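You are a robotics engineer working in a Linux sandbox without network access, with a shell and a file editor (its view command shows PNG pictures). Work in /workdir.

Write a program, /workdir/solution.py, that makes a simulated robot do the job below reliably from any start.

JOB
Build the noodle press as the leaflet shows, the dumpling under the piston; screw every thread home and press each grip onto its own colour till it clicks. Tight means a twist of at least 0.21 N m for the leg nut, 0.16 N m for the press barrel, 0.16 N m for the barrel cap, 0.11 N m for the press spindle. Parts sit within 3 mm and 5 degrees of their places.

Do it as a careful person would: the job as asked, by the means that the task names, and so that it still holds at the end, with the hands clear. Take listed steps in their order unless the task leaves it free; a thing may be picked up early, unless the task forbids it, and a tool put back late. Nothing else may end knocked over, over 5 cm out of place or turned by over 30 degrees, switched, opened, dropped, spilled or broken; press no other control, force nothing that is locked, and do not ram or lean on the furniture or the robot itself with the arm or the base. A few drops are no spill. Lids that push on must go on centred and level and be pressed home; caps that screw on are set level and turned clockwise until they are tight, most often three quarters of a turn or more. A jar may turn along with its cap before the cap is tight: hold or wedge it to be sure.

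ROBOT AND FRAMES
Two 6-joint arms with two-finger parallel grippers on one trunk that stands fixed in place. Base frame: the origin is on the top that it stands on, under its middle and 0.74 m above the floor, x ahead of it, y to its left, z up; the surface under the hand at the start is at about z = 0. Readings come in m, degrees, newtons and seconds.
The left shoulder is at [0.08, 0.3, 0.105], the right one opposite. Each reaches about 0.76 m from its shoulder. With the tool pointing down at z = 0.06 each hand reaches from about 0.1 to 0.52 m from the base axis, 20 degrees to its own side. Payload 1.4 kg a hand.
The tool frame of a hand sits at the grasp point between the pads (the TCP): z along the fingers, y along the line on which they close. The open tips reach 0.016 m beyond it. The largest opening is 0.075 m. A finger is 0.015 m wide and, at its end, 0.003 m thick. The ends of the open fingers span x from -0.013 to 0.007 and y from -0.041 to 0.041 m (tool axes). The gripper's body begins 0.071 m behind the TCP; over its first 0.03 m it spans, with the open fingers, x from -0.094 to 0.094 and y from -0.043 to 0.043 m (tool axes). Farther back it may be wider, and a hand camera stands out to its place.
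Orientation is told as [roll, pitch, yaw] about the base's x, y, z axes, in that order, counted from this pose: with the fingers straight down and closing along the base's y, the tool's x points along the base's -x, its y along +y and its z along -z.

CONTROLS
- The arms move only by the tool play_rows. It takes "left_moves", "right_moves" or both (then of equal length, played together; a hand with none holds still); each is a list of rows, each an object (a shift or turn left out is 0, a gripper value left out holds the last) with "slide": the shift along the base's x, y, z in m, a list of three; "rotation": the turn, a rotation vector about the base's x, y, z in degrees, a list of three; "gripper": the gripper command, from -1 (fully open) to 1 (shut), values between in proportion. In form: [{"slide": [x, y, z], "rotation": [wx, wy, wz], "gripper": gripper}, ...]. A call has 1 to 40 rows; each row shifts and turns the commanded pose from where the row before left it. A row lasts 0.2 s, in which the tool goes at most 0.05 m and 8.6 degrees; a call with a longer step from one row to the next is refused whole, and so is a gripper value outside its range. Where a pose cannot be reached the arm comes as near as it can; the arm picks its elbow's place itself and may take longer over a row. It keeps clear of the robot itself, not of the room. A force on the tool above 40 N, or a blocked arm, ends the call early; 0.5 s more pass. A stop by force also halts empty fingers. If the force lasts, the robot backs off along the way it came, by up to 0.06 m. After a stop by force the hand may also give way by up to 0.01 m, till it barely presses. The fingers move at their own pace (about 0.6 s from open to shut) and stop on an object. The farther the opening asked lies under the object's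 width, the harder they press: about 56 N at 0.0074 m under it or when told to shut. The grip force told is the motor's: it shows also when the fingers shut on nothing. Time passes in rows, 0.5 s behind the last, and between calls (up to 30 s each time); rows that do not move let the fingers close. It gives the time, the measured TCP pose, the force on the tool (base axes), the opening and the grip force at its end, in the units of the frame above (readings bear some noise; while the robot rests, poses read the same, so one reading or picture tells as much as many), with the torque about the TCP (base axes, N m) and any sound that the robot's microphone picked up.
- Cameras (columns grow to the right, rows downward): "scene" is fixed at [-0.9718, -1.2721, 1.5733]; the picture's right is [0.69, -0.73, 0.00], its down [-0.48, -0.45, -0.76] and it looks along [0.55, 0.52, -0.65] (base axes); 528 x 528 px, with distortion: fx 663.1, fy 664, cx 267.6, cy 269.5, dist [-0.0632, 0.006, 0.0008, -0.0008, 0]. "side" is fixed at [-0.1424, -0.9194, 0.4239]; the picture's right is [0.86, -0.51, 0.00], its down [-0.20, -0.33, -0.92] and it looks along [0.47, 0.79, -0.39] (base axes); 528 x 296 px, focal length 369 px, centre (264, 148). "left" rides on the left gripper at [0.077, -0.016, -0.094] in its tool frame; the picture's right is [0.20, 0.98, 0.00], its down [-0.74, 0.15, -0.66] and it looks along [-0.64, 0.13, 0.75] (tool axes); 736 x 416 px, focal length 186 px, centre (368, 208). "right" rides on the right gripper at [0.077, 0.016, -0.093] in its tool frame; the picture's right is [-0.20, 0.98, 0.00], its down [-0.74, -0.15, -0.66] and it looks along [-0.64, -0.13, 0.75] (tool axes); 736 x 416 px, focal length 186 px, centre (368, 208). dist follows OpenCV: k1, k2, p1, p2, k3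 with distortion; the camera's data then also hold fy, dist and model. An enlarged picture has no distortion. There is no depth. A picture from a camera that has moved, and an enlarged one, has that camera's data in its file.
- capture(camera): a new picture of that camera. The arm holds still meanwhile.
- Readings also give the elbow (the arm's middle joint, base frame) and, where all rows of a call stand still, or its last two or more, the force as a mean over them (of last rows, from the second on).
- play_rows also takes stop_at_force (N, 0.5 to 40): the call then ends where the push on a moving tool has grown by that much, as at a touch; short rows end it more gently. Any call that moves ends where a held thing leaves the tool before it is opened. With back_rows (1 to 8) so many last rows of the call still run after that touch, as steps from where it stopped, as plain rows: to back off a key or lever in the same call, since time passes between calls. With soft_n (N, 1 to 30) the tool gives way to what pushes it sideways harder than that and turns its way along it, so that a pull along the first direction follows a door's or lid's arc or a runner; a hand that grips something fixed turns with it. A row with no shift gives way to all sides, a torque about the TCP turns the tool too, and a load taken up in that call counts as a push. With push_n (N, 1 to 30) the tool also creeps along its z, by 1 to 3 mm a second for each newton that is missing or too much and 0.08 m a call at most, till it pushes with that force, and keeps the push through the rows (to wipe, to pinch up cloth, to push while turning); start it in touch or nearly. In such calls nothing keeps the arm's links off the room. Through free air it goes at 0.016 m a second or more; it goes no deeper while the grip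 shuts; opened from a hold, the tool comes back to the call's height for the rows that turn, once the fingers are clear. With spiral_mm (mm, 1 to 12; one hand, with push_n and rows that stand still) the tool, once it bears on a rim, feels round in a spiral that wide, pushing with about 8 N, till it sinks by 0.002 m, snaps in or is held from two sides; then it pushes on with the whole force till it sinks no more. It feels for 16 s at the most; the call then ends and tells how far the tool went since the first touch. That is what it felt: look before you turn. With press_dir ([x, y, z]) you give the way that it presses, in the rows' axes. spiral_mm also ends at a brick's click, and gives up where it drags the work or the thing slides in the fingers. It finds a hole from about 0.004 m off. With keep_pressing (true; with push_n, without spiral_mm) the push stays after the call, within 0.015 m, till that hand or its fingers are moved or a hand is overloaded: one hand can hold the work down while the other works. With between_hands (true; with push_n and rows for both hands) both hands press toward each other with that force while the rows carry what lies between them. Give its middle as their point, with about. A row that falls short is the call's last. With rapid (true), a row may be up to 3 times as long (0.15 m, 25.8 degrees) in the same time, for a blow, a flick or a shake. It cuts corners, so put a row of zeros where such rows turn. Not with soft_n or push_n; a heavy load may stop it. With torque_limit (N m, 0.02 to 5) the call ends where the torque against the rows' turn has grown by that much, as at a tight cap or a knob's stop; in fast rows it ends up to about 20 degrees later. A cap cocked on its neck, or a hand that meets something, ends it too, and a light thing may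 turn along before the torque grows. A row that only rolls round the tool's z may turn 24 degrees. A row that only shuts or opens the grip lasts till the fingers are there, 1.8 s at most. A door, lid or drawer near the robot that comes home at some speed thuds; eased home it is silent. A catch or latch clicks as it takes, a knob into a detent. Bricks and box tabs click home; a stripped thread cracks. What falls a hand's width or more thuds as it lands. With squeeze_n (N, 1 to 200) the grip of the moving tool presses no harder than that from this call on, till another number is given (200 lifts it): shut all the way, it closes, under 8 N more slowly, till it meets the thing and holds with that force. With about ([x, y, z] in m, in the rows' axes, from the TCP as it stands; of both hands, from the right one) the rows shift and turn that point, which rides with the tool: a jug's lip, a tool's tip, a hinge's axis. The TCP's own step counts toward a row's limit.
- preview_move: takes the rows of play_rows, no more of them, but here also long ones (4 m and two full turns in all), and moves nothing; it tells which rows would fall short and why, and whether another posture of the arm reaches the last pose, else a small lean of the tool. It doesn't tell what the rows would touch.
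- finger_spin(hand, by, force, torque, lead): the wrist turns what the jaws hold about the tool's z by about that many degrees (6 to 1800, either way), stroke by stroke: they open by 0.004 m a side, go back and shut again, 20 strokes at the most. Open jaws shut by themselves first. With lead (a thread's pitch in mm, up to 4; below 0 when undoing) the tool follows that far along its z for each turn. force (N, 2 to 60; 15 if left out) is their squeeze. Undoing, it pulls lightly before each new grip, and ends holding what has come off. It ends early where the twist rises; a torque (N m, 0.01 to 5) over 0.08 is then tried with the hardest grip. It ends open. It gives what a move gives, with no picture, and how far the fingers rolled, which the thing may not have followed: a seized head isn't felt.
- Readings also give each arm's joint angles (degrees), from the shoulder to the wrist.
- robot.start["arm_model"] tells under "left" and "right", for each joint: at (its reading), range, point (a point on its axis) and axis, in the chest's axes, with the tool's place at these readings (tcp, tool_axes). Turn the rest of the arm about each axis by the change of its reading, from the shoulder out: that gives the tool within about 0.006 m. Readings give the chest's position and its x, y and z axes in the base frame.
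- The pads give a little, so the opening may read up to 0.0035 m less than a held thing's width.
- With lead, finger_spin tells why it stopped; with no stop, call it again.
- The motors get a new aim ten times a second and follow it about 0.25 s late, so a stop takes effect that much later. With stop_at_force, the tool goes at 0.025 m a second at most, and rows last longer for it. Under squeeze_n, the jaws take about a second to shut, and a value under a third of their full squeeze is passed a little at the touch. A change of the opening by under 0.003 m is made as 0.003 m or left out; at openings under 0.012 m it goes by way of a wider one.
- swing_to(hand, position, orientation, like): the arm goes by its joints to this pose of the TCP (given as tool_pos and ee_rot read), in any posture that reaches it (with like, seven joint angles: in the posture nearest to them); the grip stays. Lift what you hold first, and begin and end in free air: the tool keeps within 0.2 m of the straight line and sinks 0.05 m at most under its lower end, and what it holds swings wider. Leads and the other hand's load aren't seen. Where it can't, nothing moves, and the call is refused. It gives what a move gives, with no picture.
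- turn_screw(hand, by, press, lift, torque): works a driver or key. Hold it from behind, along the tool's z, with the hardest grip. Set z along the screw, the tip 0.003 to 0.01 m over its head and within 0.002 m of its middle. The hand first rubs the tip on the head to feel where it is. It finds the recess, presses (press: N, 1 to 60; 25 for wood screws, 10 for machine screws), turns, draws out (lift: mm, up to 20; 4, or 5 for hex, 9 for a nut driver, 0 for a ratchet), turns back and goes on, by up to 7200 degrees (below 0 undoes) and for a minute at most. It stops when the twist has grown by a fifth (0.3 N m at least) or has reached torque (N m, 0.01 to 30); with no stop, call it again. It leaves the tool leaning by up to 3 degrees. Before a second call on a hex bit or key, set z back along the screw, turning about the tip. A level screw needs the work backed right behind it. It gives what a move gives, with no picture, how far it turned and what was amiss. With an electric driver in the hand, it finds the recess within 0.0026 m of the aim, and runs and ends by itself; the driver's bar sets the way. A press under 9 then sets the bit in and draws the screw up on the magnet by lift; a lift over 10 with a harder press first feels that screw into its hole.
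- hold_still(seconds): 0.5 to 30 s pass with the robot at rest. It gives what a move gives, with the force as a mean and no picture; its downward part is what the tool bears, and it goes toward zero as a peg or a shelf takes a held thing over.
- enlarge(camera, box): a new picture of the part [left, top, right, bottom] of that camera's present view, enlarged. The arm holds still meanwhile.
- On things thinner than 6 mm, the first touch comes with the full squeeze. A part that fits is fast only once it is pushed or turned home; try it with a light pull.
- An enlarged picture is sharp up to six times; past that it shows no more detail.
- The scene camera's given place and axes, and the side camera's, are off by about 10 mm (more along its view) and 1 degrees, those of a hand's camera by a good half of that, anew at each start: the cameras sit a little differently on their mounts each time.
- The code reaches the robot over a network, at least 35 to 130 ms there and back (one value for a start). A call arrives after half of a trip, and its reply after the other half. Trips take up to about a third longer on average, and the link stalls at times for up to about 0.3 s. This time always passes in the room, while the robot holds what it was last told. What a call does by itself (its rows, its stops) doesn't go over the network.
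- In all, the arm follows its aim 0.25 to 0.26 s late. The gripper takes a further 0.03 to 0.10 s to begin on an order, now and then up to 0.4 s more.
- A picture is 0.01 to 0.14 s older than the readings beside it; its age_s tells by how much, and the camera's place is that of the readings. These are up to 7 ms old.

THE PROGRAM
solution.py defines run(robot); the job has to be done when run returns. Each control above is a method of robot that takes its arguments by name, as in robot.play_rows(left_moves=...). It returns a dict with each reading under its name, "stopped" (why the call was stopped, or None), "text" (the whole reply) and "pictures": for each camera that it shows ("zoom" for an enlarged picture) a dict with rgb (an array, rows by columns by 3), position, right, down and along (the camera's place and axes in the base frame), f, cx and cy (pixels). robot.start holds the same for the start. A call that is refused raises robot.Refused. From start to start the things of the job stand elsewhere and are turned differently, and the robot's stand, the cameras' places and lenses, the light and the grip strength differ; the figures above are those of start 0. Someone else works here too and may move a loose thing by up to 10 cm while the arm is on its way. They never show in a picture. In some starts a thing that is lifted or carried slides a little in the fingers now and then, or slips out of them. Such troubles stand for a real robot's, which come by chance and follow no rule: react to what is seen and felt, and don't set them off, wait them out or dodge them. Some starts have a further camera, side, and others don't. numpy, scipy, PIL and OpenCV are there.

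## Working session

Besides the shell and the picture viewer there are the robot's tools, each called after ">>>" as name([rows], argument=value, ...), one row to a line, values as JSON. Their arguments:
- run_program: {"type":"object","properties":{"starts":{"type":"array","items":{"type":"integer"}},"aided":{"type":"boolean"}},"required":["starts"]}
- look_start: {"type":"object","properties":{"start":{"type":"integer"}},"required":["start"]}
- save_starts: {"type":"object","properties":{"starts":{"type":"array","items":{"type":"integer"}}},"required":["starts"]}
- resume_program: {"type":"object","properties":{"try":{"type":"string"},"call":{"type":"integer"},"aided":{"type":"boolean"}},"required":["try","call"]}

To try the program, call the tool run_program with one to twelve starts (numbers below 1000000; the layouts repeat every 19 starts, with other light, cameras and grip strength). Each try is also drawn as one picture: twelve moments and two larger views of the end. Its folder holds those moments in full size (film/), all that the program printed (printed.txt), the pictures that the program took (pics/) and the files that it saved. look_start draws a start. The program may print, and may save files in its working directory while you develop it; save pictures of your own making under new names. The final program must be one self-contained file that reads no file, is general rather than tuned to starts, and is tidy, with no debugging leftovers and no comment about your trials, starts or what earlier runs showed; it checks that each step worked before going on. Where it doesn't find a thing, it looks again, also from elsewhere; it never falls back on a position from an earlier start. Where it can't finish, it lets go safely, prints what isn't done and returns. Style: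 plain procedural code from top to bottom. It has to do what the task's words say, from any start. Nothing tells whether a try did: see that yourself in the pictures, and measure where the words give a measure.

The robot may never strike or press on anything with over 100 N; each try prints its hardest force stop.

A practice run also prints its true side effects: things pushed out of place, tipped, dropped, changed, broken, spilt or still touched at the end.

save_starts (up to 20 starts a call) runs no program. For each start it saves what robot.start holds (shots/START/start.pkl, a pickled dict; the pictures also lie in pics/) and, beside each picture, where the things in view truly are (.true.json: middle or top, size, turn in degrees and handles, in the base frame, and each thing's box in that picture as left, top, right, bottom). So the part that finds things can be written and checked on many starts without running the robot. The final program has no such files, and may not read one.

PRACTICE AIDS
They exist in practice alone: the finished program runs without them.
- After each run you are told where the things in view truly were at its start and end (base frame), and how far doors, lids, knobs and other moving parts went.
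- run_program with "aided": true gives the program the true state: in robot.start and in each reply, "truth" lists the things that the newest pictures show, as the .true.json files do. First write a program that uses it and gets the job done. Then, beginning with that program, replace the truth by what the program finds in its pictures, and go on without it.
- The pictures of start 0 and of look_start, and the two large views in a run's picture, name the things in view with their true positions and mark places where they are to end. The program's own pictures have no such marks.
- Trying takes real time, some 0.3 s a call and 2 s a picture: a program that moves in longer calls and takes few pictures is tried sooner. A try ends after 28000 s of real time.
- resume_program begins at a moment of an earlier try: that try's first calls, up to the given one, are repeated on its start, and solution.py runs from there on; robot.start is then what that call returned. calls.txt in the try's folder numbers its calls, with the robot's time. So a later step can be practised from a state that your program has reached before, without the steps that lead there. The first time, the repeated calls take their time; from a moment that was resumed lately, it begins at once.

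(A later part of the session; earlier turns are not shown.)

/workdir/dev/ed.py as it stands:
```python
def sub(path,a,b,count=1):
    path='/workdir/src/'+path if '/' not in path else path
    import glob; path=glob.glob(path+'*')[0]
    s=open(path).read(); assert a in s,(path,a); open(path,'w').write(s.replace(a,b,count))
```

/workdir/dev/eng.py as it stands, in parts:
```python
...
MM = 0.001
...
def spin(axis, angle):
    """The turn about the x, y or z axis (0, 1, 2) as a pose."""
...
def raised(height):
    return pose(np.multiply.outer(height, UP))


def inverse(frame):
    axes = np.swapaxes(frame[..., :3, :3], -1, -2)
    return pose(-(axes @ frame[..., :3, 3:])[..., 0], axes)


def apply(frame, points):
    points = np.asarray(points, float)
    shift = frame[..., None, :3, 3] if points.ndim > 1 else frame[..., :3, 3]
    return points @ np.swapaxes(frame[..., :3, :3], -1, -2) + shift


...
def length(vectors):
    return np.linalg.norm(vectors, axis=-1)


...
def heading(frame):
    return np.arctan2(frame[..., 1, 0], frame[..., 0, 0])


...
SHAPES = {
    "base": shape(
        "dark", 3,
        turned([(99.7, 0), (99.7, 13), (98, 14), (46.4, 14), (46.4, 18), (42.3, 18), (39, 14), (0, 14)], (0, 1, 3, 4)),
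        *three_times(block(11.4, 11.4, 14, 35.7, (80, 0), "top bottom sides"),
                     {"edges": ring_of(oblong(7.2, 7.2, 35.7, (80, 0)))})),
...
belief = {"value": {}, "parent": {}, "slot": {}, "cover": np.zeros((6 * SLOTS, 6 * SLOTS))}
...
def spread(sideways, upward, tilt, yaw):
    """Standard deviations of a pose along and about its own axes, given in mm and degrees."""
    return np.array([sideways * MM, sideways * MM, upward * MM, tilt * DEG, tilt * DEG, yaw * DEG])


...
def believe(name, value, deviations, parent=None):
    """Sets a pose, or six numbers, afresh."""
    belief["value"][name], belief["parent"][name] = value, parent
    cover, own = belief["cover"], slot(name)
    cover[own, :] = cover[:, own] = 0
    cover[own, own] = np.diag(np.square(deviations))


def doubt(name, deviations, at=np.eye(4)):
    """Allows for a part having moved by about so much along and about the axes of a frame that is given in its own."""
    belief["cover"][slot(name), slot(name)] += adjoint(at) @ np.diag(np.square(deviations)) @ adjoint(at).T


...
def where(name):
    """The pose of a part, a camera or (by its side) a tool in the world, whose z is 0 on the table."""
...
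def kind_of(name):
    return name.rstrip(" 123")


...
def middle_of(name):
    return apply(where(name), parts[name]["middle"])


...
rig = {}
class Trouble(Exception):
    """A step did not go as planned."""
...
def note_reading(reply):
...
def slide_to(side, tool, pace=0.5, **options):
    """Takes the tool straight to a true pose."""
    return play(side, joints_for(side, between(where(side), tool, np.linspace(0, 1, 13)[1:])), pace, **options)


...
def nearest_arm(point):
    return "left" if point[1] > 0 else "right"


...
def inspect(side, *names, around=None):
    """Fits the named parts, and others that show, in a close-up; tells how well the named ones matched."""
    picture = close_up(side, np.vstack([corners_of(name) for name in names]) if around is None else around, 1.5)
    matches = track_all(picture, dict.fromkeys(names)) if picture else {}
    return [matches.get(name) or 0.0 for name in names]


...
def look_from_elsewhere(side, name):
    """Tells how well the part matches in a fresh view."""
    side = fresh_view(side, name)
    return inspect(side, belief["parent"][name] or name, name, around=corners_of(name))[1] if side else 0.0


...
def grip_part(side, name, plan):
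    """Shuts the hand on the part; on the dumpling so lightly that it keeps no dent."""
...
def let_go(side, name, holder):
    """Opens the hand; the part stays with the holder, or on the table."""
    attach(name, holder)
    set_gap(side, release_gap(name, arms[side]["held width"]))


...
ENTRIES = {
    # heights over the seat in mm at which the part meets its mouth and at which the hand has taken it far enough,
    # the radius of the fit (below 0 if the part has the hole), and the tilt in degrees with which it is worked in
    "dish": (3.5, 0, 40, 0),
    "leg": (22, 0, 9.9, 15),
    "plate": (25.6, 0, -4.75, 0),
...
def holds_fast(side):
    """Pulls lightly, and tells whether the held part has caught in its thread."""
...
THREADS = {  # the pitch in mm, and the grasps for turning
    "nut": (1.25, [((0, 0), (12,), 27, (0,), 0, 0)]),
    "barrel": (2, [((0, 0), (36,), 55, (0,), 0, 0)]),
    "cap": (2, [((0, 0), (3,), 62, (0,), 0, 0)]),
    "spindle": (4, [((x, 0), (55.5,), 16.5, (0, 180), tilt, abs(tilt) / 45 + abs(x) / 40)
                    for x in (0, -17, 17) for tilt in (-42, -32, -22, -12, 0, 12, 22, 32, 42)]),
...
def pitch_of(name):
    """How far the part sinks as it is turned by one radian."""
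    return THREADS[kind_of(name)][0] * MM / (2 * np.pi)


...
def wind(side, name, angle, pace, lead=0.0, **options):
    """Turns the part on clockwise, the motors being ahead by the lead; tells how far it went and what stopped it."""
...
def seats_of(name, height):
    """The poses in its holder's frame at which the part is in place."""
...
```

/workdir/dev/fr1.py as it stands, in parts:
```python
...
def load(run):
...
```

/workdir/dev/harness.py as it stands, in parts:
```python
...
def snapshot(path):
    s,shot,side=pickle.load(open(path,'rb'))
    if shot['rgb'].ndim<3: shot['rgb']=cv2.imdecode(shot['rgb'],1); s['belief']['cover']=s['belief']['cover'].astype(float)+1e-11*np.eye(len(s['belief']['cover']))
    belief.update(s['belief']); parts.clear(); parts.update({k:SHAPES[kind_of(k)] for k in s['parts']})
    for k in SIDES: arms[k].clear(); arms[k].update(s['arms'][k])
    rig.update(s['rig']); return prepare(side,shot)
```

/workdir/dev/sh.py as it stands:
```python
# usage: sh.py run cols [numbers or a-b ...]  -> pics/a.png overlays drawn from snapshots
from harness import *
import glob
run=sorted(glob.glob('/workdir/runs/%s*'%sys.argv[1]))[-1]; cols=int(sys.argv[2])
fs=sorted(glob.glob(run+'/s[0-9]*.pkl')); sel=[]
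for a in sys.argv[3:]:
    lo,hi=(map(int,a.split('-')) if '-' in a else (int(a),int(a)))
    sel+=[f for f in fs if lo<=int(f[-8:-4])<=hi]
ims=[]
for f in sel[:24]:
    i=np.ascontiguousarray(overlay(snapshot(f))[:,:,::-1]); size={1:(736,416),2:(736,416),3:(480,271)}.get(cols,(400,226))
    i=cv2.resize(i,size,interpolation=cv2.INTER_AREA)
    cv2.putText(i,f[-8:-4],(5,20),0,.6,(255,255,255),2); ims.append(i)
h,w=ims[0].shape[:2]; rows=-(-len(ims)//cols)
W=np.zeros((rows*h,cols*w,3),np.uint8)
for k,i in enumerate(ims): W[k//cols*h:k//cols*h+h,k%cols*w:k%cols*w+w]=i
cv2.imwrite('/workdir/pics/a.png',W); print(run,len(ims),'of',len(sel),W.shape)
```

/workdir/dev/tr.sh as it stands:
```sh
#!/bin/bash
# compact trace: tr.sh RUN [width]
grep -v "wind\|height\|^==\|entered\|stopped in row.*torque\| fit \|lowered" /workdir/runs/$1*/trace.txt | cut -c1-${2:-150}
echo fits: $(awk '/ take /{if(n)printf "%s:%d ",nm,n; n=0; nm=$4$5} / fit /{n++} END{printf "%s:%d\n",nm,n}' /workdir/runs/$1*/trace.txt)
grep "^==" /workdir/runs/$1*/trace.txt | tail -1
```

```bash
cd /workdir && cat src/p3_belief.py
```

```text
# ---------------------------------------------------------------- what is believed

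SLOTS = 36
DRIFT = np.array([0.45 * MM] * 3 + [0.1 * DEG] * 3)
FIXED = np.full(6, 1e-6)
belief = {"value": {}, "parent": {}, "slot": {}, "cover": np.zeros((6 * SLOTS, 6 * SLOTS))}
parts = {}
arms = {side: {} for side in SIDES}


def spread(sideways, upward, tilt, yaw):
    """Standard deviations of a pose along and about its own axes, given in mm and degrees."""
    return np.array([sideways * MM, sideways * MM, upward * MM, tilt * DEG, tilt * DEG, yaw * DEG])


def slot(name):
    first = 6 * belief["slot"].setdefault(name, len(belief["slot"]))
    return slice(first, first + 6)


def believe(name, value, deviations, parent=None):
    """Sets a pose, or six numbers, afresh."""
    belief["value"][name], belief["parent"][name] = value, parent
    cover, own = belief["cover"], slot(name)
    cover[own, :] = cover[:, own] = 0
    cover[own, own] = np.diag(np.square(deviations))


def doubt(name, deviations, at=np.eye(4)):
    """Allows for a part having moved by about so much along and about the axes of a frame that is given in its own."""
    belief["cover"][slot(name), slot(name)] += adjoint(at) @ np.diag(np.square(deviations)) @ adjoint(at).T


def loosen(name, deviations):
    """The same along the axes of what holds the part: in a hand it swings about the pads, on the table about its middle."""
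    holder, frame = belief["parent"][name], inverse(belief["value"][name])
    doubt(name, deviations, frame @ pose(PAD) if holder in SIDES else pose(parts[name]["middle"] * (holder is None), frame[:3, :3]))


def turn_round(name):
    """Swaps the two ends of a part, or of the spindle's bar."""
    span = 70.4 * MM if kind_of(name) == "leg" else 2 * parts[name]["middle"][2]
    flip = spin(2, np.pi) if name == "spindle" else raised(span) @ DOWNWARD
    change = np.eye(6 * SLOTS)
    change[slot(name), slot(name)] = adjoint(inverse(flip))
    belief["value"][name], belief["cover"] = belief["value"][name] @ flip, change @ belief["cover"] @ change.T


def doubt_arm(side):
    """Forgets an arm's calibration, but for its joints' offsets as a first guess."""
    unknown = {
        "root": (pose(ROOT[side]), spread(8, 6, 0.6, 1)),
        "offsets": (belief["value"].get(side + " offsets", np.zeros(6)) * [0, 0, 0, 1, 1, 0], np.array([1, 1, 1.5, 3, 3, 3]) * DEG),
        "sag": (np.array([0, 0.05, 0.05, 0.4, 0.4, 0]) * DEG, np.array([0, 0.06, 0.08, 0.3, 0.3, 0.3]) * DEG),
        "play": (np.zeros(6), np.array([0.05, 0.1, 0.1, 0.1, 0.1, 0.1]) * DEG),
        "drift": (np.eye(4), DRIFT),
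        "camera": (camera_mount(side), spread(4, 4, 0.5, 0.5)),
    }
    for key, (value, deviations) in unknown.items():
        believe(f"{side} {key}", value, deviations, side if key == "camera" else None)


def note_joints(side, joints):
    """The part of the arm's error that no model explains is renewed as the arm moves."""
    arm, own = arms[side], slot(side + " drift")
    step = joints - arm.get("joints", joints)
    kept = np.exp(-length(step) / 0.7)
    belief["value"][side + " drift"] = nudge(kept * twist_of(belief["value"][side + " drift"]))
    belief["cover"][own, :] *= kept
    belief["cover"][:, own] *= kept
    doubt(side + " drift", DRIFT * np.sqrt(1 - kept**2))
    arm["joints"], arm["slack"] = joints, np.clip(arm.get("slack", 0) + step / (0.15 * DEG), -1, 1)


def error_terms(side, joints):
    torques = gravity_torques(joints)
    loaded = np.where([0, 1, 1, 1, 1, 0], np.tanh(torques / 0.05), arms[side]["slack"])
    return {"offsets": np.ones(6), "sag": torques, "play": loaded}


def joint_errors(side, joints):
    return sum(belief["value"][f"{side} {key}"] * term for key, term in error_terms(side, joints).items())


def true_chain(side, joints):
    """Where the links and the tool truly are when the joints read so."""
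    frames = belief["value"][side + " root"] @ chain(joints + joint_errors(side, joints))
    frames[..., 6, :, :] = frames[..., 6, :, :] @ belief["value"][side + " drift"]
    return frames


def joints_for(side, tool, roughly=False):
    """The joint readings at which the tool is truly at these poses; NaN where they are far out of reach."""
    value = belief["value"]
    joints = solve_chain(inverse(value[side + " root"]) @ tool @ inverse(value[side + " drift"]))
    errors = value[side + " offsets"] if roughly else joint_errors(side, joints - value[side + " offsets"])
    swing, elbow = joints[..., :1] * np.sign(ROOT[side][1]) / DEG, joints[..., 2:3] / DEG
    return np.where((swing < 140) & (elbow > -72) & (elbow < 86), joints - errors, np.nan)


def where(name):
    """The pose of a part, a camera or (by its side) a tool in the world, whose z is 0 on the table."""
    if name is None:
        return np.eye(4)
    if name in SIDES:
        return true_chain(name, arms[name]["joints"])[6]
    return where(belief["parent"][name]) @ belief["value"][name]


def sensitivity(name):
    """How that pose moves in the world with each number of the belief."""
    result = np.zeros((6, 6 * SLOTS))
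    if name in SIDES:
        joints = arms[name]["joints"]
        frames = true_chain(name, joints)
        axes = np.array([adjoint(frame)[:, 3 + axis] for frame, axis in zip(frames, JOINT_AXIS)]).T
        for key, term in error_terms(name, joints).items():
            result[:, slot(f"{name} {key}")] = axes * term
        result[:, slot(name + " root")] = adjoint(belief["value"][name + " root"])
        result[:, slot(name + " drift")] = adjoint(frames[6])
    elif name is not None:
        result = sensitivity(belief["parent"][name])
        result[:, slot(name)] = adjoint(where(name))
    return result


def relative_sensitivity(name, reference):
    return adjoint(inverse(where(name))) @ (sensitivity(name) - sensitivity(reference))


def deviations_of(name, reference=None):
    rows = relative_sensitivity(name, reference)
    return np.sqrt(np.abs(np.diag(rows @ belief["cover"] @ rows.T)))


def absorb(rows, root, found, left_over):
    """Takes in that a pose, whose spread was root @ root.T, is at root @ found with a spread left over."""
    gain = np.linalg.solve(root, rows @ belief["cover"]).T
    belief["cover"] -= gain @ (np.eye(len(found)) - left_over) @ gain.T
    change = gain @ found
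    for name, value in belief["value"].items():
        belief["value"][name] = value + change[slot(name)] if value.ndim == 1 else value @ nudge(change[slot(name)])


def constrain(name, reference, wanted, deviations, at=np.eye(4)):
    """Takes in that a part has this pose in the reference's frame, give or take deviations at a frame of the part."""
    rows = adjoint(inverse(at)) @ relative_sensitivity(name, reference)
    root = np.linalg.cholesky(rows @ belief["cover"] @ rows.T + np.diag(np.square(deviations)))
    miss = twist_of(inverse(where(name) @ at) @ where(reference) @ wanted @ at)
    absorb(rows, root, np.linalg.solve(root, miss), np.zeros((6, 6)))


def attach(name, parent):
    """From now on the part moves with this parent."""
    change = np.eye(6 * SLOTS)
    change[slot(name)] = relative_sensitivity(name, parent)
    belief["value"][name], belief["parent"][name] = inverse(where(parent)) @ where(name), parent
    belief["cover"] = change @ belief["cover"] @ change.T


def kind_of(name):
    return name.rstrip(" 123")


def add_part(name, frame, deviations, parent=None):
    parts[name] = SHAPES[kind_of(name)]
    believe(name, frame, deviations, parent)


def middle_of(name):
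    return apply(where(name), parts[name]["middle"])


def arm_balls(side, joints, gap, links=(0, 1, 2, 3)):
    frames = true_chain(side, joints)
    balls = [moved_balls(frames[..., 6, :, :], hand_balls(gap))]
    return np.concatenate(balls + [moved_balls(frames[..., link, :, :], ARM_BALLS[link]) for link in links], axis=-2)
```

View /workdir/pics/a.png

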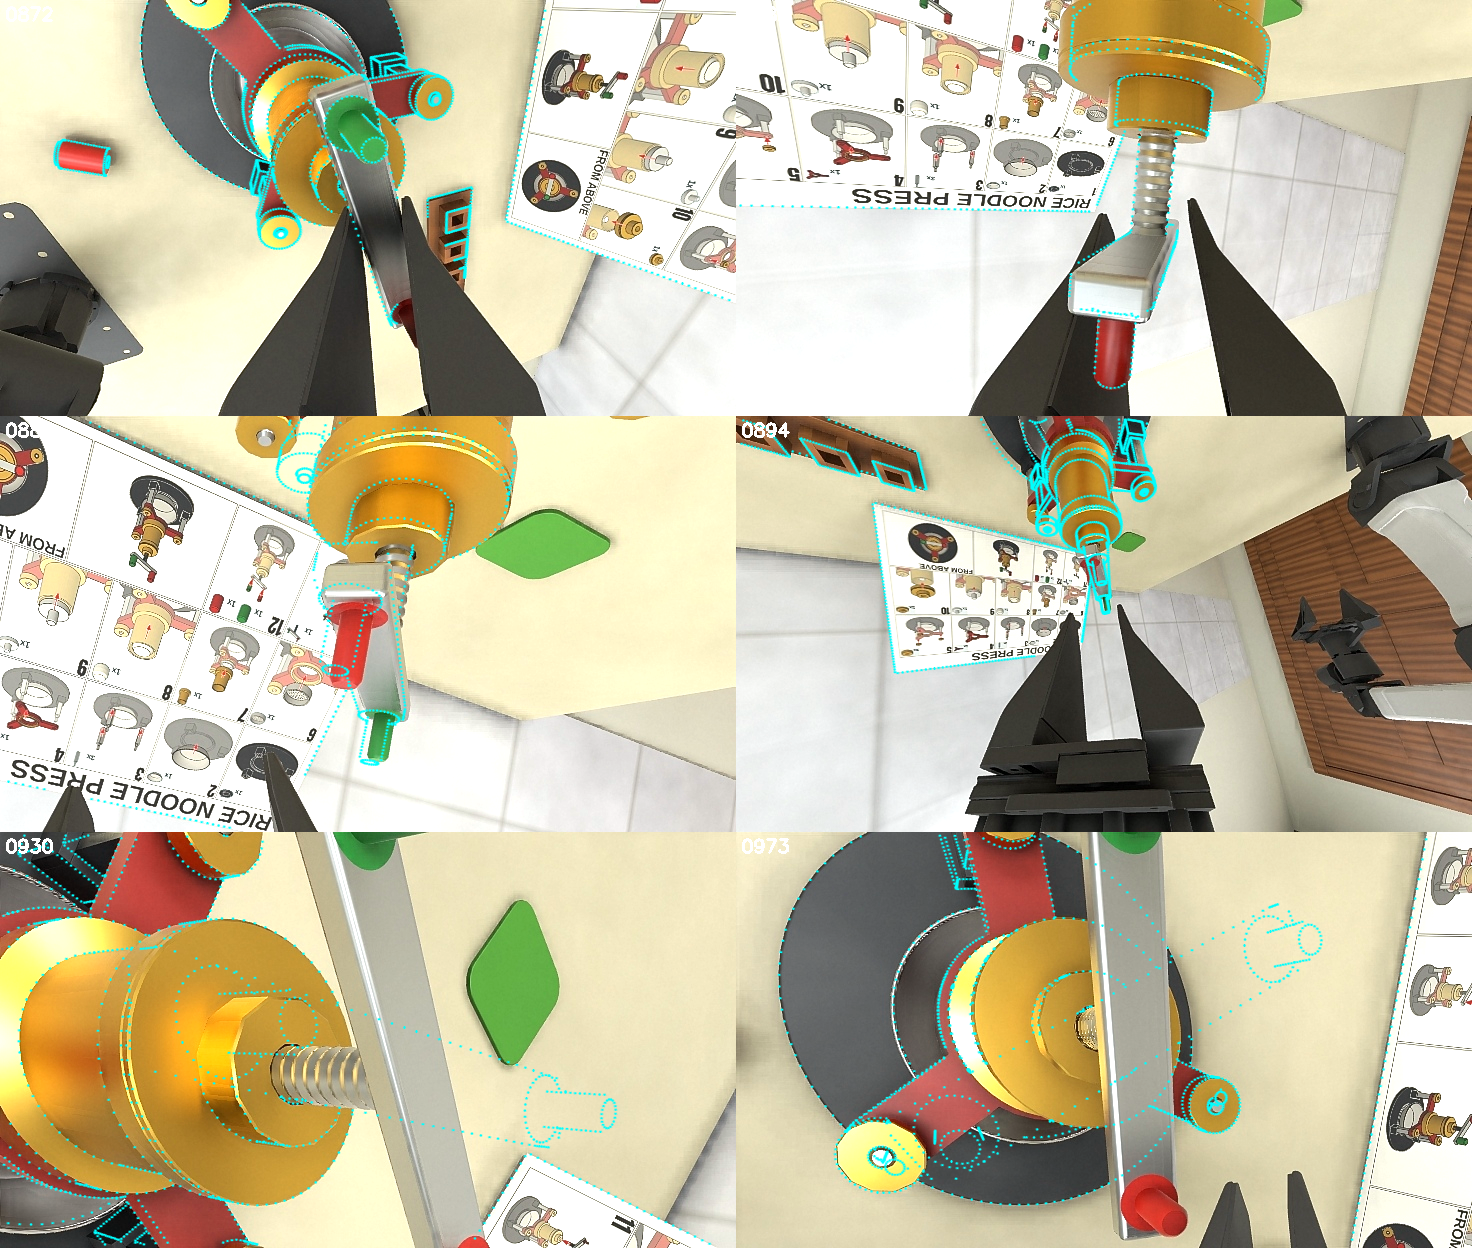

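```bash
cd /workdir && cat > dev/basemove.py <<'E'
# usage: basemove.py RUN... : calls at which the base truly moved
import sys,pickle,glob,numpy as np
for run in sys.argv[1:]:
  for d in sorted(glob.glob('/workdir/runs/%s*'%run)):
    try: log=pickle.load(open(d+'/log.pkl','rb'))
    except Exception: continue
    tr=[l for l in open(d+'/trace.txt') if ' take ' in l] if glob.glob(d+'/trace.txt') else []
    takes=[(int(l[1:].split()[0]),' '.join(l.split()[3:5])) for l in tr]
    last=None; out=[]
    for n,c,kw,r in log:
        b=[t for t in r.get('truth') or [] if t['name']=='press base']
        if not b: continue
        p=np.r_[b[0]['centre'][:2],b[0]['yaw']]
        if last is not None:
            dd=p-last[1]; dd[2]=(dd[2]+180)%360-180
            if np.hypot(*dd[:2])>.0025 or abs(dd[2])>1.5: out.append('%d-%d %s %.0fmm %.0fdeg'%(last[0],n,([t for k,t in takes if k<=n]or[''])[-1],1000*np.hypot(*dd[:2]),dd[2]))
        last=n,p
    print(d.split('/')[-1],out[:9])
E
python dev/basemove.py 09 10; sed -n '/take spindle/,/DONE spindle/p' runs/101_start8/trace.txt | cut -c1-150 | tail -42
```

```text
090_start12 []
090_start13 []
091_start9 []
092_start11 []
093_start11 []
094_start14 []
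   [995 t1547] wind 55/55 tilt 37 z176.4 F[ 0 -1  0] T0.08 g18.5 [([0.182, -0.011], 95.0, 0, 0.176)]
   [996 t1547] height 8.1
   [998 t1554] wind 99/100 tilt 43 z175.2 F[2 0 0] T0.03 g17.6 [([0.182, -0.011], -4.0, 0, 0.175)]
   [999 t1554] height 7.0
   [1001 t1561] wind 44/45 tilt 23 z174.9 F[1 2 2] T0.06 g17.9 [([0.182, -0.011], -48.0, 0, 0.175)]
   [1002 t1561] height 6.6
   [1012 t1583] wind 64/65 tilt 39 z174.2 F[2 0 0] T0.06 g17.2 [([0.182, -0.011], -113.0, 0, 0.174)]
   [1013 t1583] height 5.9
   [1015 t1589] wind 94/95 tilt 32 z173.2 F[1 0 0] T0.08 g17.8 [([0.182, -0.011], 154.0, 0, 0.173)]
   [1016 t1589] height 4.9
   [1025 t1608] wind 49/50 tilt 31 z172.7 F[1 0 0] T0.01 g18.1 [([0.182, -0.011], 105.0, 0, 0.172)]
   [1026 t1608] height 4.2
   [1028 t1614] wind 104/105 tilt 40 z171.4 F[ 2 -2  0] T0.03 g16.9 [([0.182, -0.011], 0.0, 0, 0.171)]
   [1029 t1614] height 3.2
   [1031 t1621] wind 49/50 tilt 23 z170.9 F[0 2 0] T0.06 g17.9 [([0.182, -0.011], -48.0, 0, 0.171)]
   [1032 t1621] height 2.7
   [1043 t1645] wind 65/65 tilt 40 z170.3 F[ 2 -1  0] T0.03 g17.2 [([0.182, -0.011], -113.0, 0, 0.17)]
   [1044 t1645] height 1.7
   [1046 t1651] wind 99/100 tilt 39 z169.0 F[ 1 -1 -1] T0.08 g17.8 [([0.182, -0.011], 149.0, 0, 0.169)]
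   [1047 t1651] height 0.7
   [1055 t1668] wind 59/60 tilt 43 z168.4 F[ 3 -1  0] T0.14 g19.2 [([0.182, -0.011], 91.0, 0, 0.168)]
   [1056 t1668] height -0.0
   [1058] stopped in row 4 (right hand): the torque grew by the amount asked; the commanded pose is now the measured one
   [1058 t1674] wind 6/100 tilt 32 z168.3 F[-2 -1  0] T-0.20 g16.9 [([0.182, -0.011], 84.0, 0, 0.168)]
   [1060 t1675] height 0.0
spindle: it did not come tight
   [1065 t1680] looked from elsewhere spindle 0.92 [([0.182, -0.011], 86.0, 0, 0.168)]
   [1066 t1680] height 0.1
   [1072] stopped in row 4 (right hand): the torque grew by the amount asked; the commanded pose is now the measured one
   [1072 t1691] wind 8/110 tilt 38 z168.3 F[-3 -1  0] T-0.20 g17.8 [([0.182, -0.011], 80.0, 0, 0.168)]
   [1074 t1692] height -0.2
   [1075 t1694] tighten spindle [80.0, -96.0, 44.0, -13.0]
   [1077 t1696] wind 1/3 tilt 37 z168.1 F[3 2 3] T-0.01 g17.2 [([0.182, -0.011], 81.0, 0, 0.168)]
   [1077 t1696] nip 1.1 twist -0.03 F[3 2 3] T-0.01 g17.2 [81.0, -96.0, 44.0, -13.0]
   [1078 t1698] wind 2/3 tilt 38 z168.0 F[2 3 2] T0.19 g17.2 [([0.182, -0.011], 80.0, 0, 0.168)]
   [1078 t1698] nip 1.9 twist 0.18 F[2 3 2] T0.19 g17.2 [80.0, -96.0, 44.0, -13.0]
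   [1079 t1699] wind 2/3 tilt 38 z168.0 F[2 3 2] T0.36 g17.2 [([0.182, -0.011], 78.0, 0, 0.168)]
   [1079 t1699] nip 2.1 twist 0.35 F[2 3 2] T0.36 g17.2 [78.0, -96.0, 44.0, -13.0]
   [1080 t1701] wind 2/3 tilt 39 z168.0 F[ 2  1 -1] T0.66 g17.2 [([0.182, -0.011], 78.0, 0, 0.168)]
   [1080 t1701] nip 1.5 twist 0.64 F[ 2  1 -1] T0.66 g17.2 [78.0, -96.0, 44.0, -13.0]
   [1080 t1701] tightened True twist 0.64 F[ 2  1 -1] T0.66 g17.2 [78.0, -96.0, 44.0, -13.0]
[1082 t1703] DONE spindle [([0.182, -0.011], 79.0, 0, 0.168)]Traceback (most recent call last):
  File "/workdir/dev/basemove.py", line 8, in <module>
    takes=[(int(l[1:].split()[0]),' '.join(l.split()[3:5])) for l in tr]
            ~~~^^^^^^^^^^^^^^^^^^
ValueError: invalid literal for int() with base 10: '[352]'
```

```bash
cd /workdir && sed -i "s/int(l\[1:\].split()\[0\])/int(__import__('re').findall(r'\\\\d+',l)[0])/" dev/basemove.py && python dev/basemove.py 08 09 10 2>&1 | grep -v "\[\]" | cut -c1-260
```

```text
100_start17 ['1062-1063 spindle right 10mm -14deg']
101_start12 ['879-880 spindle right 19mm -18deg', '901-902 spindle right 4mm 0deg', '923-924 spindle right 3mm -1deg', '924-925 spindle right 4mm 1deg', '996-997 spindle right 4mm -3deg', '998-999 spindle right 123mm -89deg']
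```

```bash
cd /workdir && cat > /tmp/t3.py <<'E'
import sys; sys.path.insert(0,'/workdir/dev')
from harness import *
import os,re
for run in sys.argv[1:]:
    d='/workdir/runs/'+run; log=pickle.load(open(d+'/log.pkl','rb')); out=[]
    takes=[(int(re.findall(r'\d+',l)[0]),re.search(r'take (.*) (left|right)',l).group(1)) for l in open(d+'/trace.txt') if ' take ' in l]
    lasts=None
    for n,c,kw,r in log:
        if os.path.exists(d+'/s%04d.pkl'%n): lasts=d+'/s%04d.pkl'%n
        if 'torque_limit' in kw:
            name=[t for k,t in takes if k<=n][-1]
            if lasts: snapshot(lasts); lasts=None
            side='left' if 'left_moves' in kw else 'right'
            note_reading(prev); tool=where(side); p=where(name)[:3,3]*[1,1,0]+tool[:3,3]*[0,0,1]
            note_reading(r); g=apply(where(side)@inverse(tool),p)-p
            out.append('%s%.0f%s'%(name[0],length(g[:2])/MM,'*' if r['stopped'] else '')+(str((g[:2]/MM).round()) if length(g[:2])>.006 else ''))
        if 'left_tool_pos' in r: prev=r
    print(run,' '.join(out))
E
python /tmp/t3.py 101_start12 100_start17 101_start8 101_start0
```

```text
Traceback (most recent call last):
  File "/tmp/t3.py", line 6, in <module>
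    takes=[(int(re.findall(r'\d+',l)[0]),re.search(r'take (.*) (left|right)',l).group(1)) for l in open(d+'/trace.txt') if ' take ' in l]
                                         ^^^^^^^^^^^^^^^^^^^^^^^^^^^^^^^^^^^^^^^^^^^^
AttributeError: 'NoneType' object has no attribute 'group'
```

```bash
cd /workdir && sed -i "s/if ' take ' in l\]/if '] take ' in l]/" /tmp/t3.py && python /tmp/t3.py 101_start12 100_start17 101_start8 101_start0; dev/tr.sh 101_start0 170 | grep -v "comb \|way round\|nip\|tighten" | cut -c1-170 | tail -45
```

```text
101_start12 n2 n2 n2 n3 n2 n2 n2 n3 n2 n1* n1 n1 n1 n1 n0 n1 n1 n1 n1 n0* n2 n1 n0 n1 n0 n1 n1 n1 n1* b2 b1 b1 b2 b1* c2 c2 c1 c1 c1 c0 c0 c0* s1 s1 s1 s0 s1 s1 s0 s1 s1 s1 s2 s1 s1 s1 s1 s1 s0 s1 s1 s8*[-8.  2.]
100_start17 n2 n1 n2 n1 n2 n1 n1 n2 n2 n4* n3 n3 n1 n2 n1 n0 n1 n1 n1 n1 n4* n2 n1 n1 n1 n1 n1 n1 n1 n0 n3* b1 b1 b1 b1 b2 b1* c1 c1 c1 c1 c1 c1 c1 c1 c1 c0* s1 s1 s2 s2 s1 s3 s2 s1 s1 s0 s2 s1 s2 s1 s2 s1 s2 s0 s1 s6*
101_start8 n1 n2 n1 n0 n1 n2 n1 n1 n1 n5* n1 n2* n1* n1 n1 n0 n1 n1* n2* n3 n2 n3* n5* n2 n1 n0 n2 n2 n2 n1 n1 n1* b1 b1 b0 b0 b2* c3 c1 c2 c1 c1 c1 c1 c1 c1* s3 s2 s1 s2 s1 s2 s1 s2 s2 s1 s1 s1 s2 s2 s1 s2 s1 s1 s2 s1 s1 s0 s1 s2 s1 s1* s2*
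101_start0 n2 n2 n2 n2 n2 n2 n1 n2 n2* n1 n2 n1 n2 n3 n2 n2 n2 n1 n2* n1 n2 n2 n2 n1 n1 n2 n2 n1 n1* b0 b1 b2 b1 b0* c1 c1 c2 c0 c1 c0 c1 c0 c1* s0 s1 s2 s1 s1 s1 s0 s1 s1 s1 s1 s1 s2 s1 s1 s1 s2 s1 s0 s3*
[451 t578] take nut 2 right cost 1.27 placing 0.67 tilt 8 [ 0.06  -0.513 -0.   ]
[521 t728] DONE nut 2 [([0.23, -0.04], -104.0, 0, 0.094)]
[526 t736] take nut 3 right cost 0.97 placing 0.49 tilt 23 [ 0.02  -0.105  0.   ]
   [543] TROUBLE in order: it slipped out of the hand
nut 3: it slipped out of the hand
[545 t758] find nut 3
   [548 t760] looked from elsewhere nut 3 0.74 [([0.031, -0.105], -144.0, 0, 0.0)]
[548 t760] found nut 3 [ 0.02  -0.101  0.   ] lean 0 [([0.031, -0.105], -144.0, 0, 0.0)]
[554 t772] take nut 3 right cost 1.44 placing 0.80 tilt 23 [ 0.02  -0.101  0.   ]
[627 t923] DONE nut 3 [([0.351, -0.109], 108.0, 0, 0.094)]
[630 t924] take die right cost 0.88 placing 0.74 tilt 8 [ 0.167 -0.397 -0.   ]
[659 t956] DONE die [([0.271, -0.109], -131.0, 0, 0.094)]
[659 t956] take barrel left cost 1.61 placing 1.35 tilt 30 [ 0.331  0.306 -0.   ]
   [690 t998] looked from elsewhere barrel 0.88 [([0.271, -0.109], 76.0, 0, 0.1)]
[721 t1073] DONE barrel [([0.271, -0.109], 77.0, 0, 0.094)]
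[728 t1081] take dumpling left cost 0.34 placing 0.01 tilt 15 [0.471 0.156 0.003]
[745 t1101] set down dumpling
[763 t1120] take dumpling right cost 1.12 placing 1.10 tilt 23 [0.121 0.027 0.   ]
   [800 t1165] looked from elsewhere dumpling 1.00 [([0.271, -0.111], -4.0, 0, 0.097)]
[800 t1165] DONE dumpling [([0.271, -0.111], -4.0, 0, 0.097)]
[806 t1173] take piston right cost 0.88 placing 0.68 tilt 23 [ 0.237 -0.275 -0.   ]
[843 t1214] DONE piston [([0.27, -0.11], -162.0, 0, 0.133)]
[843 t1214] take cap right cost 1.40 placing 1.11 tilt 23 [ 0.192 -0.533  0.   ]
   [866 t1244] pull False [2.5 2.5 2.4] F[-2 -2 -5] T0.03 g29.2 [([0.271, -0.109, 0.018], -90.0, 0, [0.0, 0.036])]
[911 t1342] DONE cap [([0.27, -0.109], -45.0, 0, 0.162)]
[911 t1342] take spindle right cost 1.00 placing 0.80 tilt 38 [ 0.369 -0.445  0.006]
   [937 t1378] pull True [ 0.7  0.1  0.3 -0.5] F[2 2 1] T0.01 g15.5 [([0.271, -0.109, 0.018], -90.0, 0, [0.0, 0.036])]
[1094 t1676] DONE spindle [([0.27, -0.109], 61.0, 0, 0.168)]
[1097 t1677] take red grip right cost 0.79 placing 0.14 tilt 68 [ 0.264 -0.401  0.01 ]
   [1184 t1787] NOT ENTERED [  1.4 -10.8  50.3  -1.4   0.3] F[-1  0 -3] T-0.06 g20.1
red grip: it did not go in
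[1184 t1787] set down red grip
[1192 t1802] take red grip right cost 1.37 placing 0.27 tilt 60 [ 0.152 -0.508  0.01 ]
   [1226 t1854] pinch red grip left [61.0, -45.0, 77.0, -90.0] [([0.25, -0.146], -143.0, 0, 0.23)]
   [1231] heard: snap
[1236 t1868] DONE red grip [([0.25, -0.146], -146.0, 0, 0.229)]
[1243 t1883] take green grip right cost 1.78 placing 1.11 tilt 98 [ 0.47  -0.441  0.01 ]
[1258 t1898] set down green grip
[1268 t1914] take green grip right cost 0.65 placing 0.05 tilt 60 [ 0.235 -0.424  0.01 ]
   [1303 t1958] pinch green grip left [61.0, -45.0, 77.0, -90.0] []
   [1308] heard: snap
[1313 t1972] DONE green grip []
The press is built.
fits: dishleft:2 leg1:1 leg2:1 leg3:3 plateright:1 nut1:1 nut2:1 nut3:1 dieright:1 barrelleft:2 dumplingright:1 pistonright:1 capright:4 spindleright:2 redgrip:17 redgrip
== [1314] end  sim 1978 real 2434 (waiting 2226)
```

```bash
cd /workdir && PYTHONPATH=dev python - <<'E'
from ed import sub
sub('p9','''        done, stopped = wind(side, name, plan["sweep"], 2.4, gap=0, squeeze_n=squeeze, torque_limit=0.13)
        travel_left -= max(done, np.pi / 2)
        if stopped:
''','''        gently = name == "spindle" and height < plan["sweep"] * pitch_of(name) + 0.9 * MM
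        done, stopped = wind(side, name, plan["sweep"], 0.6 if gently else 2.4, gap=0, squeeze_n=squeeze, torque_limit=0.13)
        travel_left -= max(done, np.pi / 3)
        if stopped:
            doubt("base", spread(2, 0, 0, 2) * (name == "spindle"))
''')
sub('p8','''def holds_fast(side):
    """Pulls lightly, and tells whether the held part has caught in its thread."""
    heights = []
    for _ in range(3):
        slide_to(side, raised(2.5 * MM) @ where(side), 0.1, touch=True)
        heights.append(where(side)[2, 3])
    if heights[-1] - heights[0] > 3 * MM:
        return False
    slide_to(side, raised(-1 * MM) @ where(side), 0.1, touch=True)
    return True


''','')
sub('p7','''def take(name, plan):''','''def holds_fast(side):
    """Pulls lightly, and tells whether the held part has caught in its thread."""
    heights = []
    for _ in range(3):
        slide_to(side, raised(2.5 * MM) @ where(side), 0.1, touch=True)
        heights.append(where(side)[2, 3])
    if heights[-1] - heights[0] > 3 * MM:
        return False
    slide_to(side, raised(-1 * MM) @ where(side), 0.1, touch=True)
    return True


def take(name, plan):''')
sub('p7','''    grip_part(side, name, plan)
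    inspect(side, name)
''','''    grip_part(side, name, plan)
    holder, rest = rig["last rest"][name]
    if kind_of(name) in THREADS and holder in rig["done"] and holds_fast(side):
        let_go(side, name, holder)
        believe(name, raised(rest[2, 3]) @ spin(2, heading(rest)), spread(0.3, 2, 0.3, 3), holder)
        raise Trouble("it is fast in its thread already")
    inspect(side, name)
''')
sub('p5','''    gaps = np.minimum(centres[..., 2] - rig["floor"], wall - centres[..., 0])
''','''    gaps = np.minimum(centres[..., 2] - rig["floor"], wall - centres[..., 0])
    for ball in rig["unseen"]:
        gaps = np.minimum(gaps, length(centres - ball[:3]) - ball[3])
''')
sub('p6','''"floor": 0.1, "unrest": 0.0, "done": [], "mat"''','''"floor": 0.1, "unseen": [], "unrest": 0.0, "done": {}, "mat"''')
sub('pa','''    rig["floor"] = 0.1
    for parent, frame in guesses''','''    for parent, frame in guesses''')
sub('pa','''def find(name, holder, seats):''','''def keep_off(name, holder, seats):
    """While a part is missing, keeps the hands high over the table and away from where it may stand on the press."""
    model, missing = SHAPES[kind_of(name)], name not in parts
    middles = apply(where(holder) @ seats @ raised(ENTRIES[kind_of(name)][1] * MM), model["middle"])
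    rig["unseen"] = [np.r_[middle, model["radius"]] for middle in np.unique(middles.round(2), axis=0) if missing]
    rig["floor"] = 0.1 * missing


def find_press():
    """Looks where the press stands, which a hand may have dragged; what is built is still where it was put."""
    for name, seated in rig["done"].items():
        turned_on = spin(2, heading(inverse(seated) @ belief["value"][name]))
        believe(name, seated @ turned_on, spread(0.4, 0.4, 0.4, 2), belief["parent"][name])
    for slack in (1.5, 8, 20):
        doubt("base", spread(slack, 0, 0, 0.7 * slack))
        if look_from_elsewhere(nearest_arm(middle_of("base")), "base") > 0.65:
            return


def find(name, holder, seats):''')
sub('pa','''            seats, side = seats_of(name, height), nearest_arm(middle_of("base"))
            if name not in parts:
                find(name, holder, seats)
            elif attempt and belief["parent"][name] == holder:
                doubt("base", spread(1.5, 0, 0, 0.7))
                doubt(name, spread(1, 1, 1, 2))
                look_from_elsewhere(side, name)
            rig["floor"] = 0.0
''','''            seats, side = seats_of(name, height), nearest_arm(middle_of("base"))
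            keep_off(name, holder, seats)
            if attempt and rig["touched"]:
                find_press()
            rig["touched"] = name in parts and belief["parent"][name] == holder
            if name not in parts:
                find(name, holder, seats)
            elif attempt and belief["parent"][name] == holder:
                doubt(name, spread(1, 1, 1, 2))
                look_from_elsewhere(side, name)
            keep_off(name, holder, seats)
''')
sub('pa','''            rig["done"].append(name)
''','''            rig["done"][name] = belief["value"][name]
''')
E
grep -n 'rig\["done"\]\|rig\["floor"\]' src/*.py dev/*.py | grep -v eng.py | cut -c1-170; sed -n '/take red grip right cost 0.79/,/pinch red/p' runs/101_start0/trace.txt | grep -v "way round" | cut -c1-170
```

```text
src/p4_sight.py:224:        if name in rig["done"] and parts[name]["radius"] > 0.03:
src/p5_motion.py:154:    gaps = np.minimum(centres[..., 2] - rig["floor"], wall - centres[..., 0])
src/p6_finding.py:300:    view = open_view(picture, rig["done"]).astype(np.uint8)
src/p6_finding.py:487:    rig["floor"] = 0.0
src/p7_handling.py:119:    if "spindle" not in rig["done"]:
src/p7_handling.py:217:    nearest = 0.11 + max(rig["floor"] - middle_of(name)[2], 0)
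src/p7_handling.py:355:    if kind_of(name) in THREADS and holder in rig["done"] and holds_fast(side):
src/pa_job.py:24:    taken = [belief["value"][other][:2, 3] for other in rig["done"] if "leg" in other]
src/pa_job.py:187:    rig["floor"] = 0.1 * missing
src/pa_job.py:192:    for name, seated in rig["done"].items():
src/pa_job.py:239:                rig["floor"] = 0.1
src/pa_job.py:261:            rig["done"][name] = belief["value"][name]
src/pa_job.py:298:    missing = [name for name, _, _ in STEPS if name not in rig["done"]]
[1097 t1677] take red grip right cost 0.79 placing 0.14 tilt 68 [ 0.264 -0.401  0.01 ]
   [1121 t1710] fit [-1.4 -1.2 28.2  0.4  0.2] [ 4.1  0.1 28.5  0.2  0. ] F[0 1 1] T-0.02 g20.1 [([0.245, -0.145], -142.0, 2, 0.257)]
   [1126 t1715] fit [-0.8 -3.1 16.  -1.5  0.3] [ 1.4 -3.5 18.4 -0.1  0.5] F[0 0 4] T0.05 g20.1 [([0.248, -0.145], -133.0, 0, 0.247)]
   [1128 t1718] fit [ 3.7 -4.3 26.  -0.   0.7] [ 1.5 -5.1 25.7 -1.9  0.1] F[ 0  0 -3] T0.00 g20.1 [([0.248, -0.144], -133.0, 0, 0.254)]
   [1134 t1726] fit [-0.8 -4.4 16.7 -1.2  0.3] [-1.4 -4.2 17.3 -1.3  0.4] F[0 0 2] T0.04 g20.1 [([0.25, -0.147], -134.0, 1, 0.246)]
   [1136 t1728] fit [-1.6 -5.2 24.1 -1.3  0.7] [-1.  -5.2 23.9 -1.4  0.7] F[ 0 -1 -3] T0.05 g20.1 [([0.25, -0.145], -134.0, 1, 0.252)]
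   [1141 t1734] fit [-0.7 -2.7 17.9 -1.9  0.6] [-0.7 -2.6 18.5 -2.1  0.7] F[-1  0  5] T-0.05 g20.1 [([0.248, -0.147], -133.0, 1, 0.247)]
   [1143 t1736] fit [-1.1 -2.8 25.2 -2.   0.5] [-1.  -2.6 24.6 -1.9  0.4] F[-1 -1 -2] T-0.02 g20.1 [([0.249, -0.147], -133.0, 0, 0.253)]
   [1149 t1744] fit [ 1.  -2.5 17.5 -1.2  0.1] [ 0.6 -2.4 18.7 -1.3  0.2] F[-2 -3  3] T0.00 g20.1 [([0.248, -0.146], -134.0, 1, 0.247)]
   [1151 t1747] fit [ 1.4 -2.7 24.9 -1.2  0.2] [ 1.8 -2.6 24.3 -1.2  0.2] F[ 0 -1 -2] T0.02 g20.1 [([0.247, -0.145], -134.0, 1, 0.252)]
   [1157 t1753] fit [-0.2 -4.2 16.5 -1.6  0.4] [-0.6 -4.2 16.4 -1.5  0.4] F[ 2 -1  1] T0.00 g20.1 [([0.25, -0.146], -134.0, 0, 0.245)]
   [1159 t1755] fit [-1.  -4.6 24.9 -1.3  0.3] [-0.8 -4.6 24.8 -1.3  0.3] F[-1  0 -2] T-0.01 g20.1 [([0.25, -0.146], -134.0, 1, 0.253)]
   [1165 t1764] fit [-2.2 -4.3 15.7 -1.   0.5] [-1.5 -4.6 15.8 -1.   0.5] F[-1  1  1] T-0.04 g20.1 [([0.251, -0.146], -133.0, 1, 0.244)]
   [1167 t1766] fit [ 0.1 -6.2 26.  -1.1  0.4] [-0.2 -6.  25.8 -1.2  0.4] F[ 0 -2 -2] T0.05 g20.1 [([0.251, -0.144], -133.0, 1, 0.254)]
   [1173 t1772] fit [-2.1 -3.8 17.  -1.6  0.5] [-1.3 -4.  17.4 -1.8  0.5] F[0 2 3] T-0.02 g20.1 [([0.25, -0.147], -133.0, 0, 0.246)]
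   [1175 t1774] fit [-0.5 -4.1 24.4 -1.6  0.3] [-1.5 -4.5 24.  -1.6  0.2] F[-1  0 -2] T0.00 g20.1 [([0.25, -0.147], -133.0, 0, 0.252)]
   [1181 t1783] fit [ 0.6 -8.4 19.2 -1.8  0.5] [ 1.8 -8.8 18.6 -1.5  0.4] F[0 2 4] T-0.03 g20.1 [([0.251, -0.141], -132.0, 0, 0.247)]
   [1183 t1785] fit [ 2.1 -9.9 24.9 -1.2  0.3] [ 1.6 -9.8 25.4 -1.3  0.3] F[-1  0 -3] T0.00 g20.1 [([0.251, -0.141], -132.0, 1, 0.254)]
   [1184 t1787] NOT ENTERED [  1.4 -10.8  50.3  -1.4   0.3] F[-1  0 -3] T-0.06 g20.1
red grip: it did not go in
[1184 t1787] set down red grip
   [1189 t1800] lowered [ 3.4 -1.6  3.3 -0.5  0.1] F[0 1 0] T0.00 g20.1 [([0.149, -0.52], 160.0, 91, 0.002)]
[1192 t1802] take red grip right cost 1.37 placing 0.27 tilt 60 [ 0.152 -0.508  0.01 ]
   [1207 t1822] fit [-1.6  0.  28.3  0.4  0.3] [-1.8 -1.8 26.5 -0.3  0.6] F[-1  2  2] T-0.03 g19.4 [([0.251, -0.147], -134.0, 1, 0.256)]
   [1216 t1834] lowered [ 0.8 -1.9 -0.9 -0.4  0.2] F[ 1 -2  1] T0.01 g19.4 [([0.25, -0.145], -134.0, 1, 0.232)]
   [1216 t1834] entered [ 0.8 -1.9  3.1 -0.4  0.2] F[ 1 -2  1] T0.01 g19.4
   [1226 t1854] pinch red grip left [61.0, -45.0, 77.0, -90.0] [([0.25, -0.146], -143.0, 0, 0.23)]
```

```bash
cd /workdir && grep -n "grip" src/p2_shapes.py; ls runs/101_start0/s11[0-2]*.pkl | tr '\n' ' '; python dev/sh.py 101_start0 2 1108-1128 1159 1207
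```

```text
84:def grip_shape(colour):
124:    "red grip": grip_shape("red"),
125:    "green grip": grip_shape("green"),
runs/101_start0/s1101.pkl runs/101_start0/s1102.pkl runs/101_start0/s1108.pkl runs/101_start0/s1114.pkl runs/101_start0/s1116.pkl runs/101_start0/s1121.pkl runs/101_start0/s1126.pkl runs/101_start0/s1128.pkl /workdir/runs/101_start0 8 of 8 (1664, 1472, 3)
```

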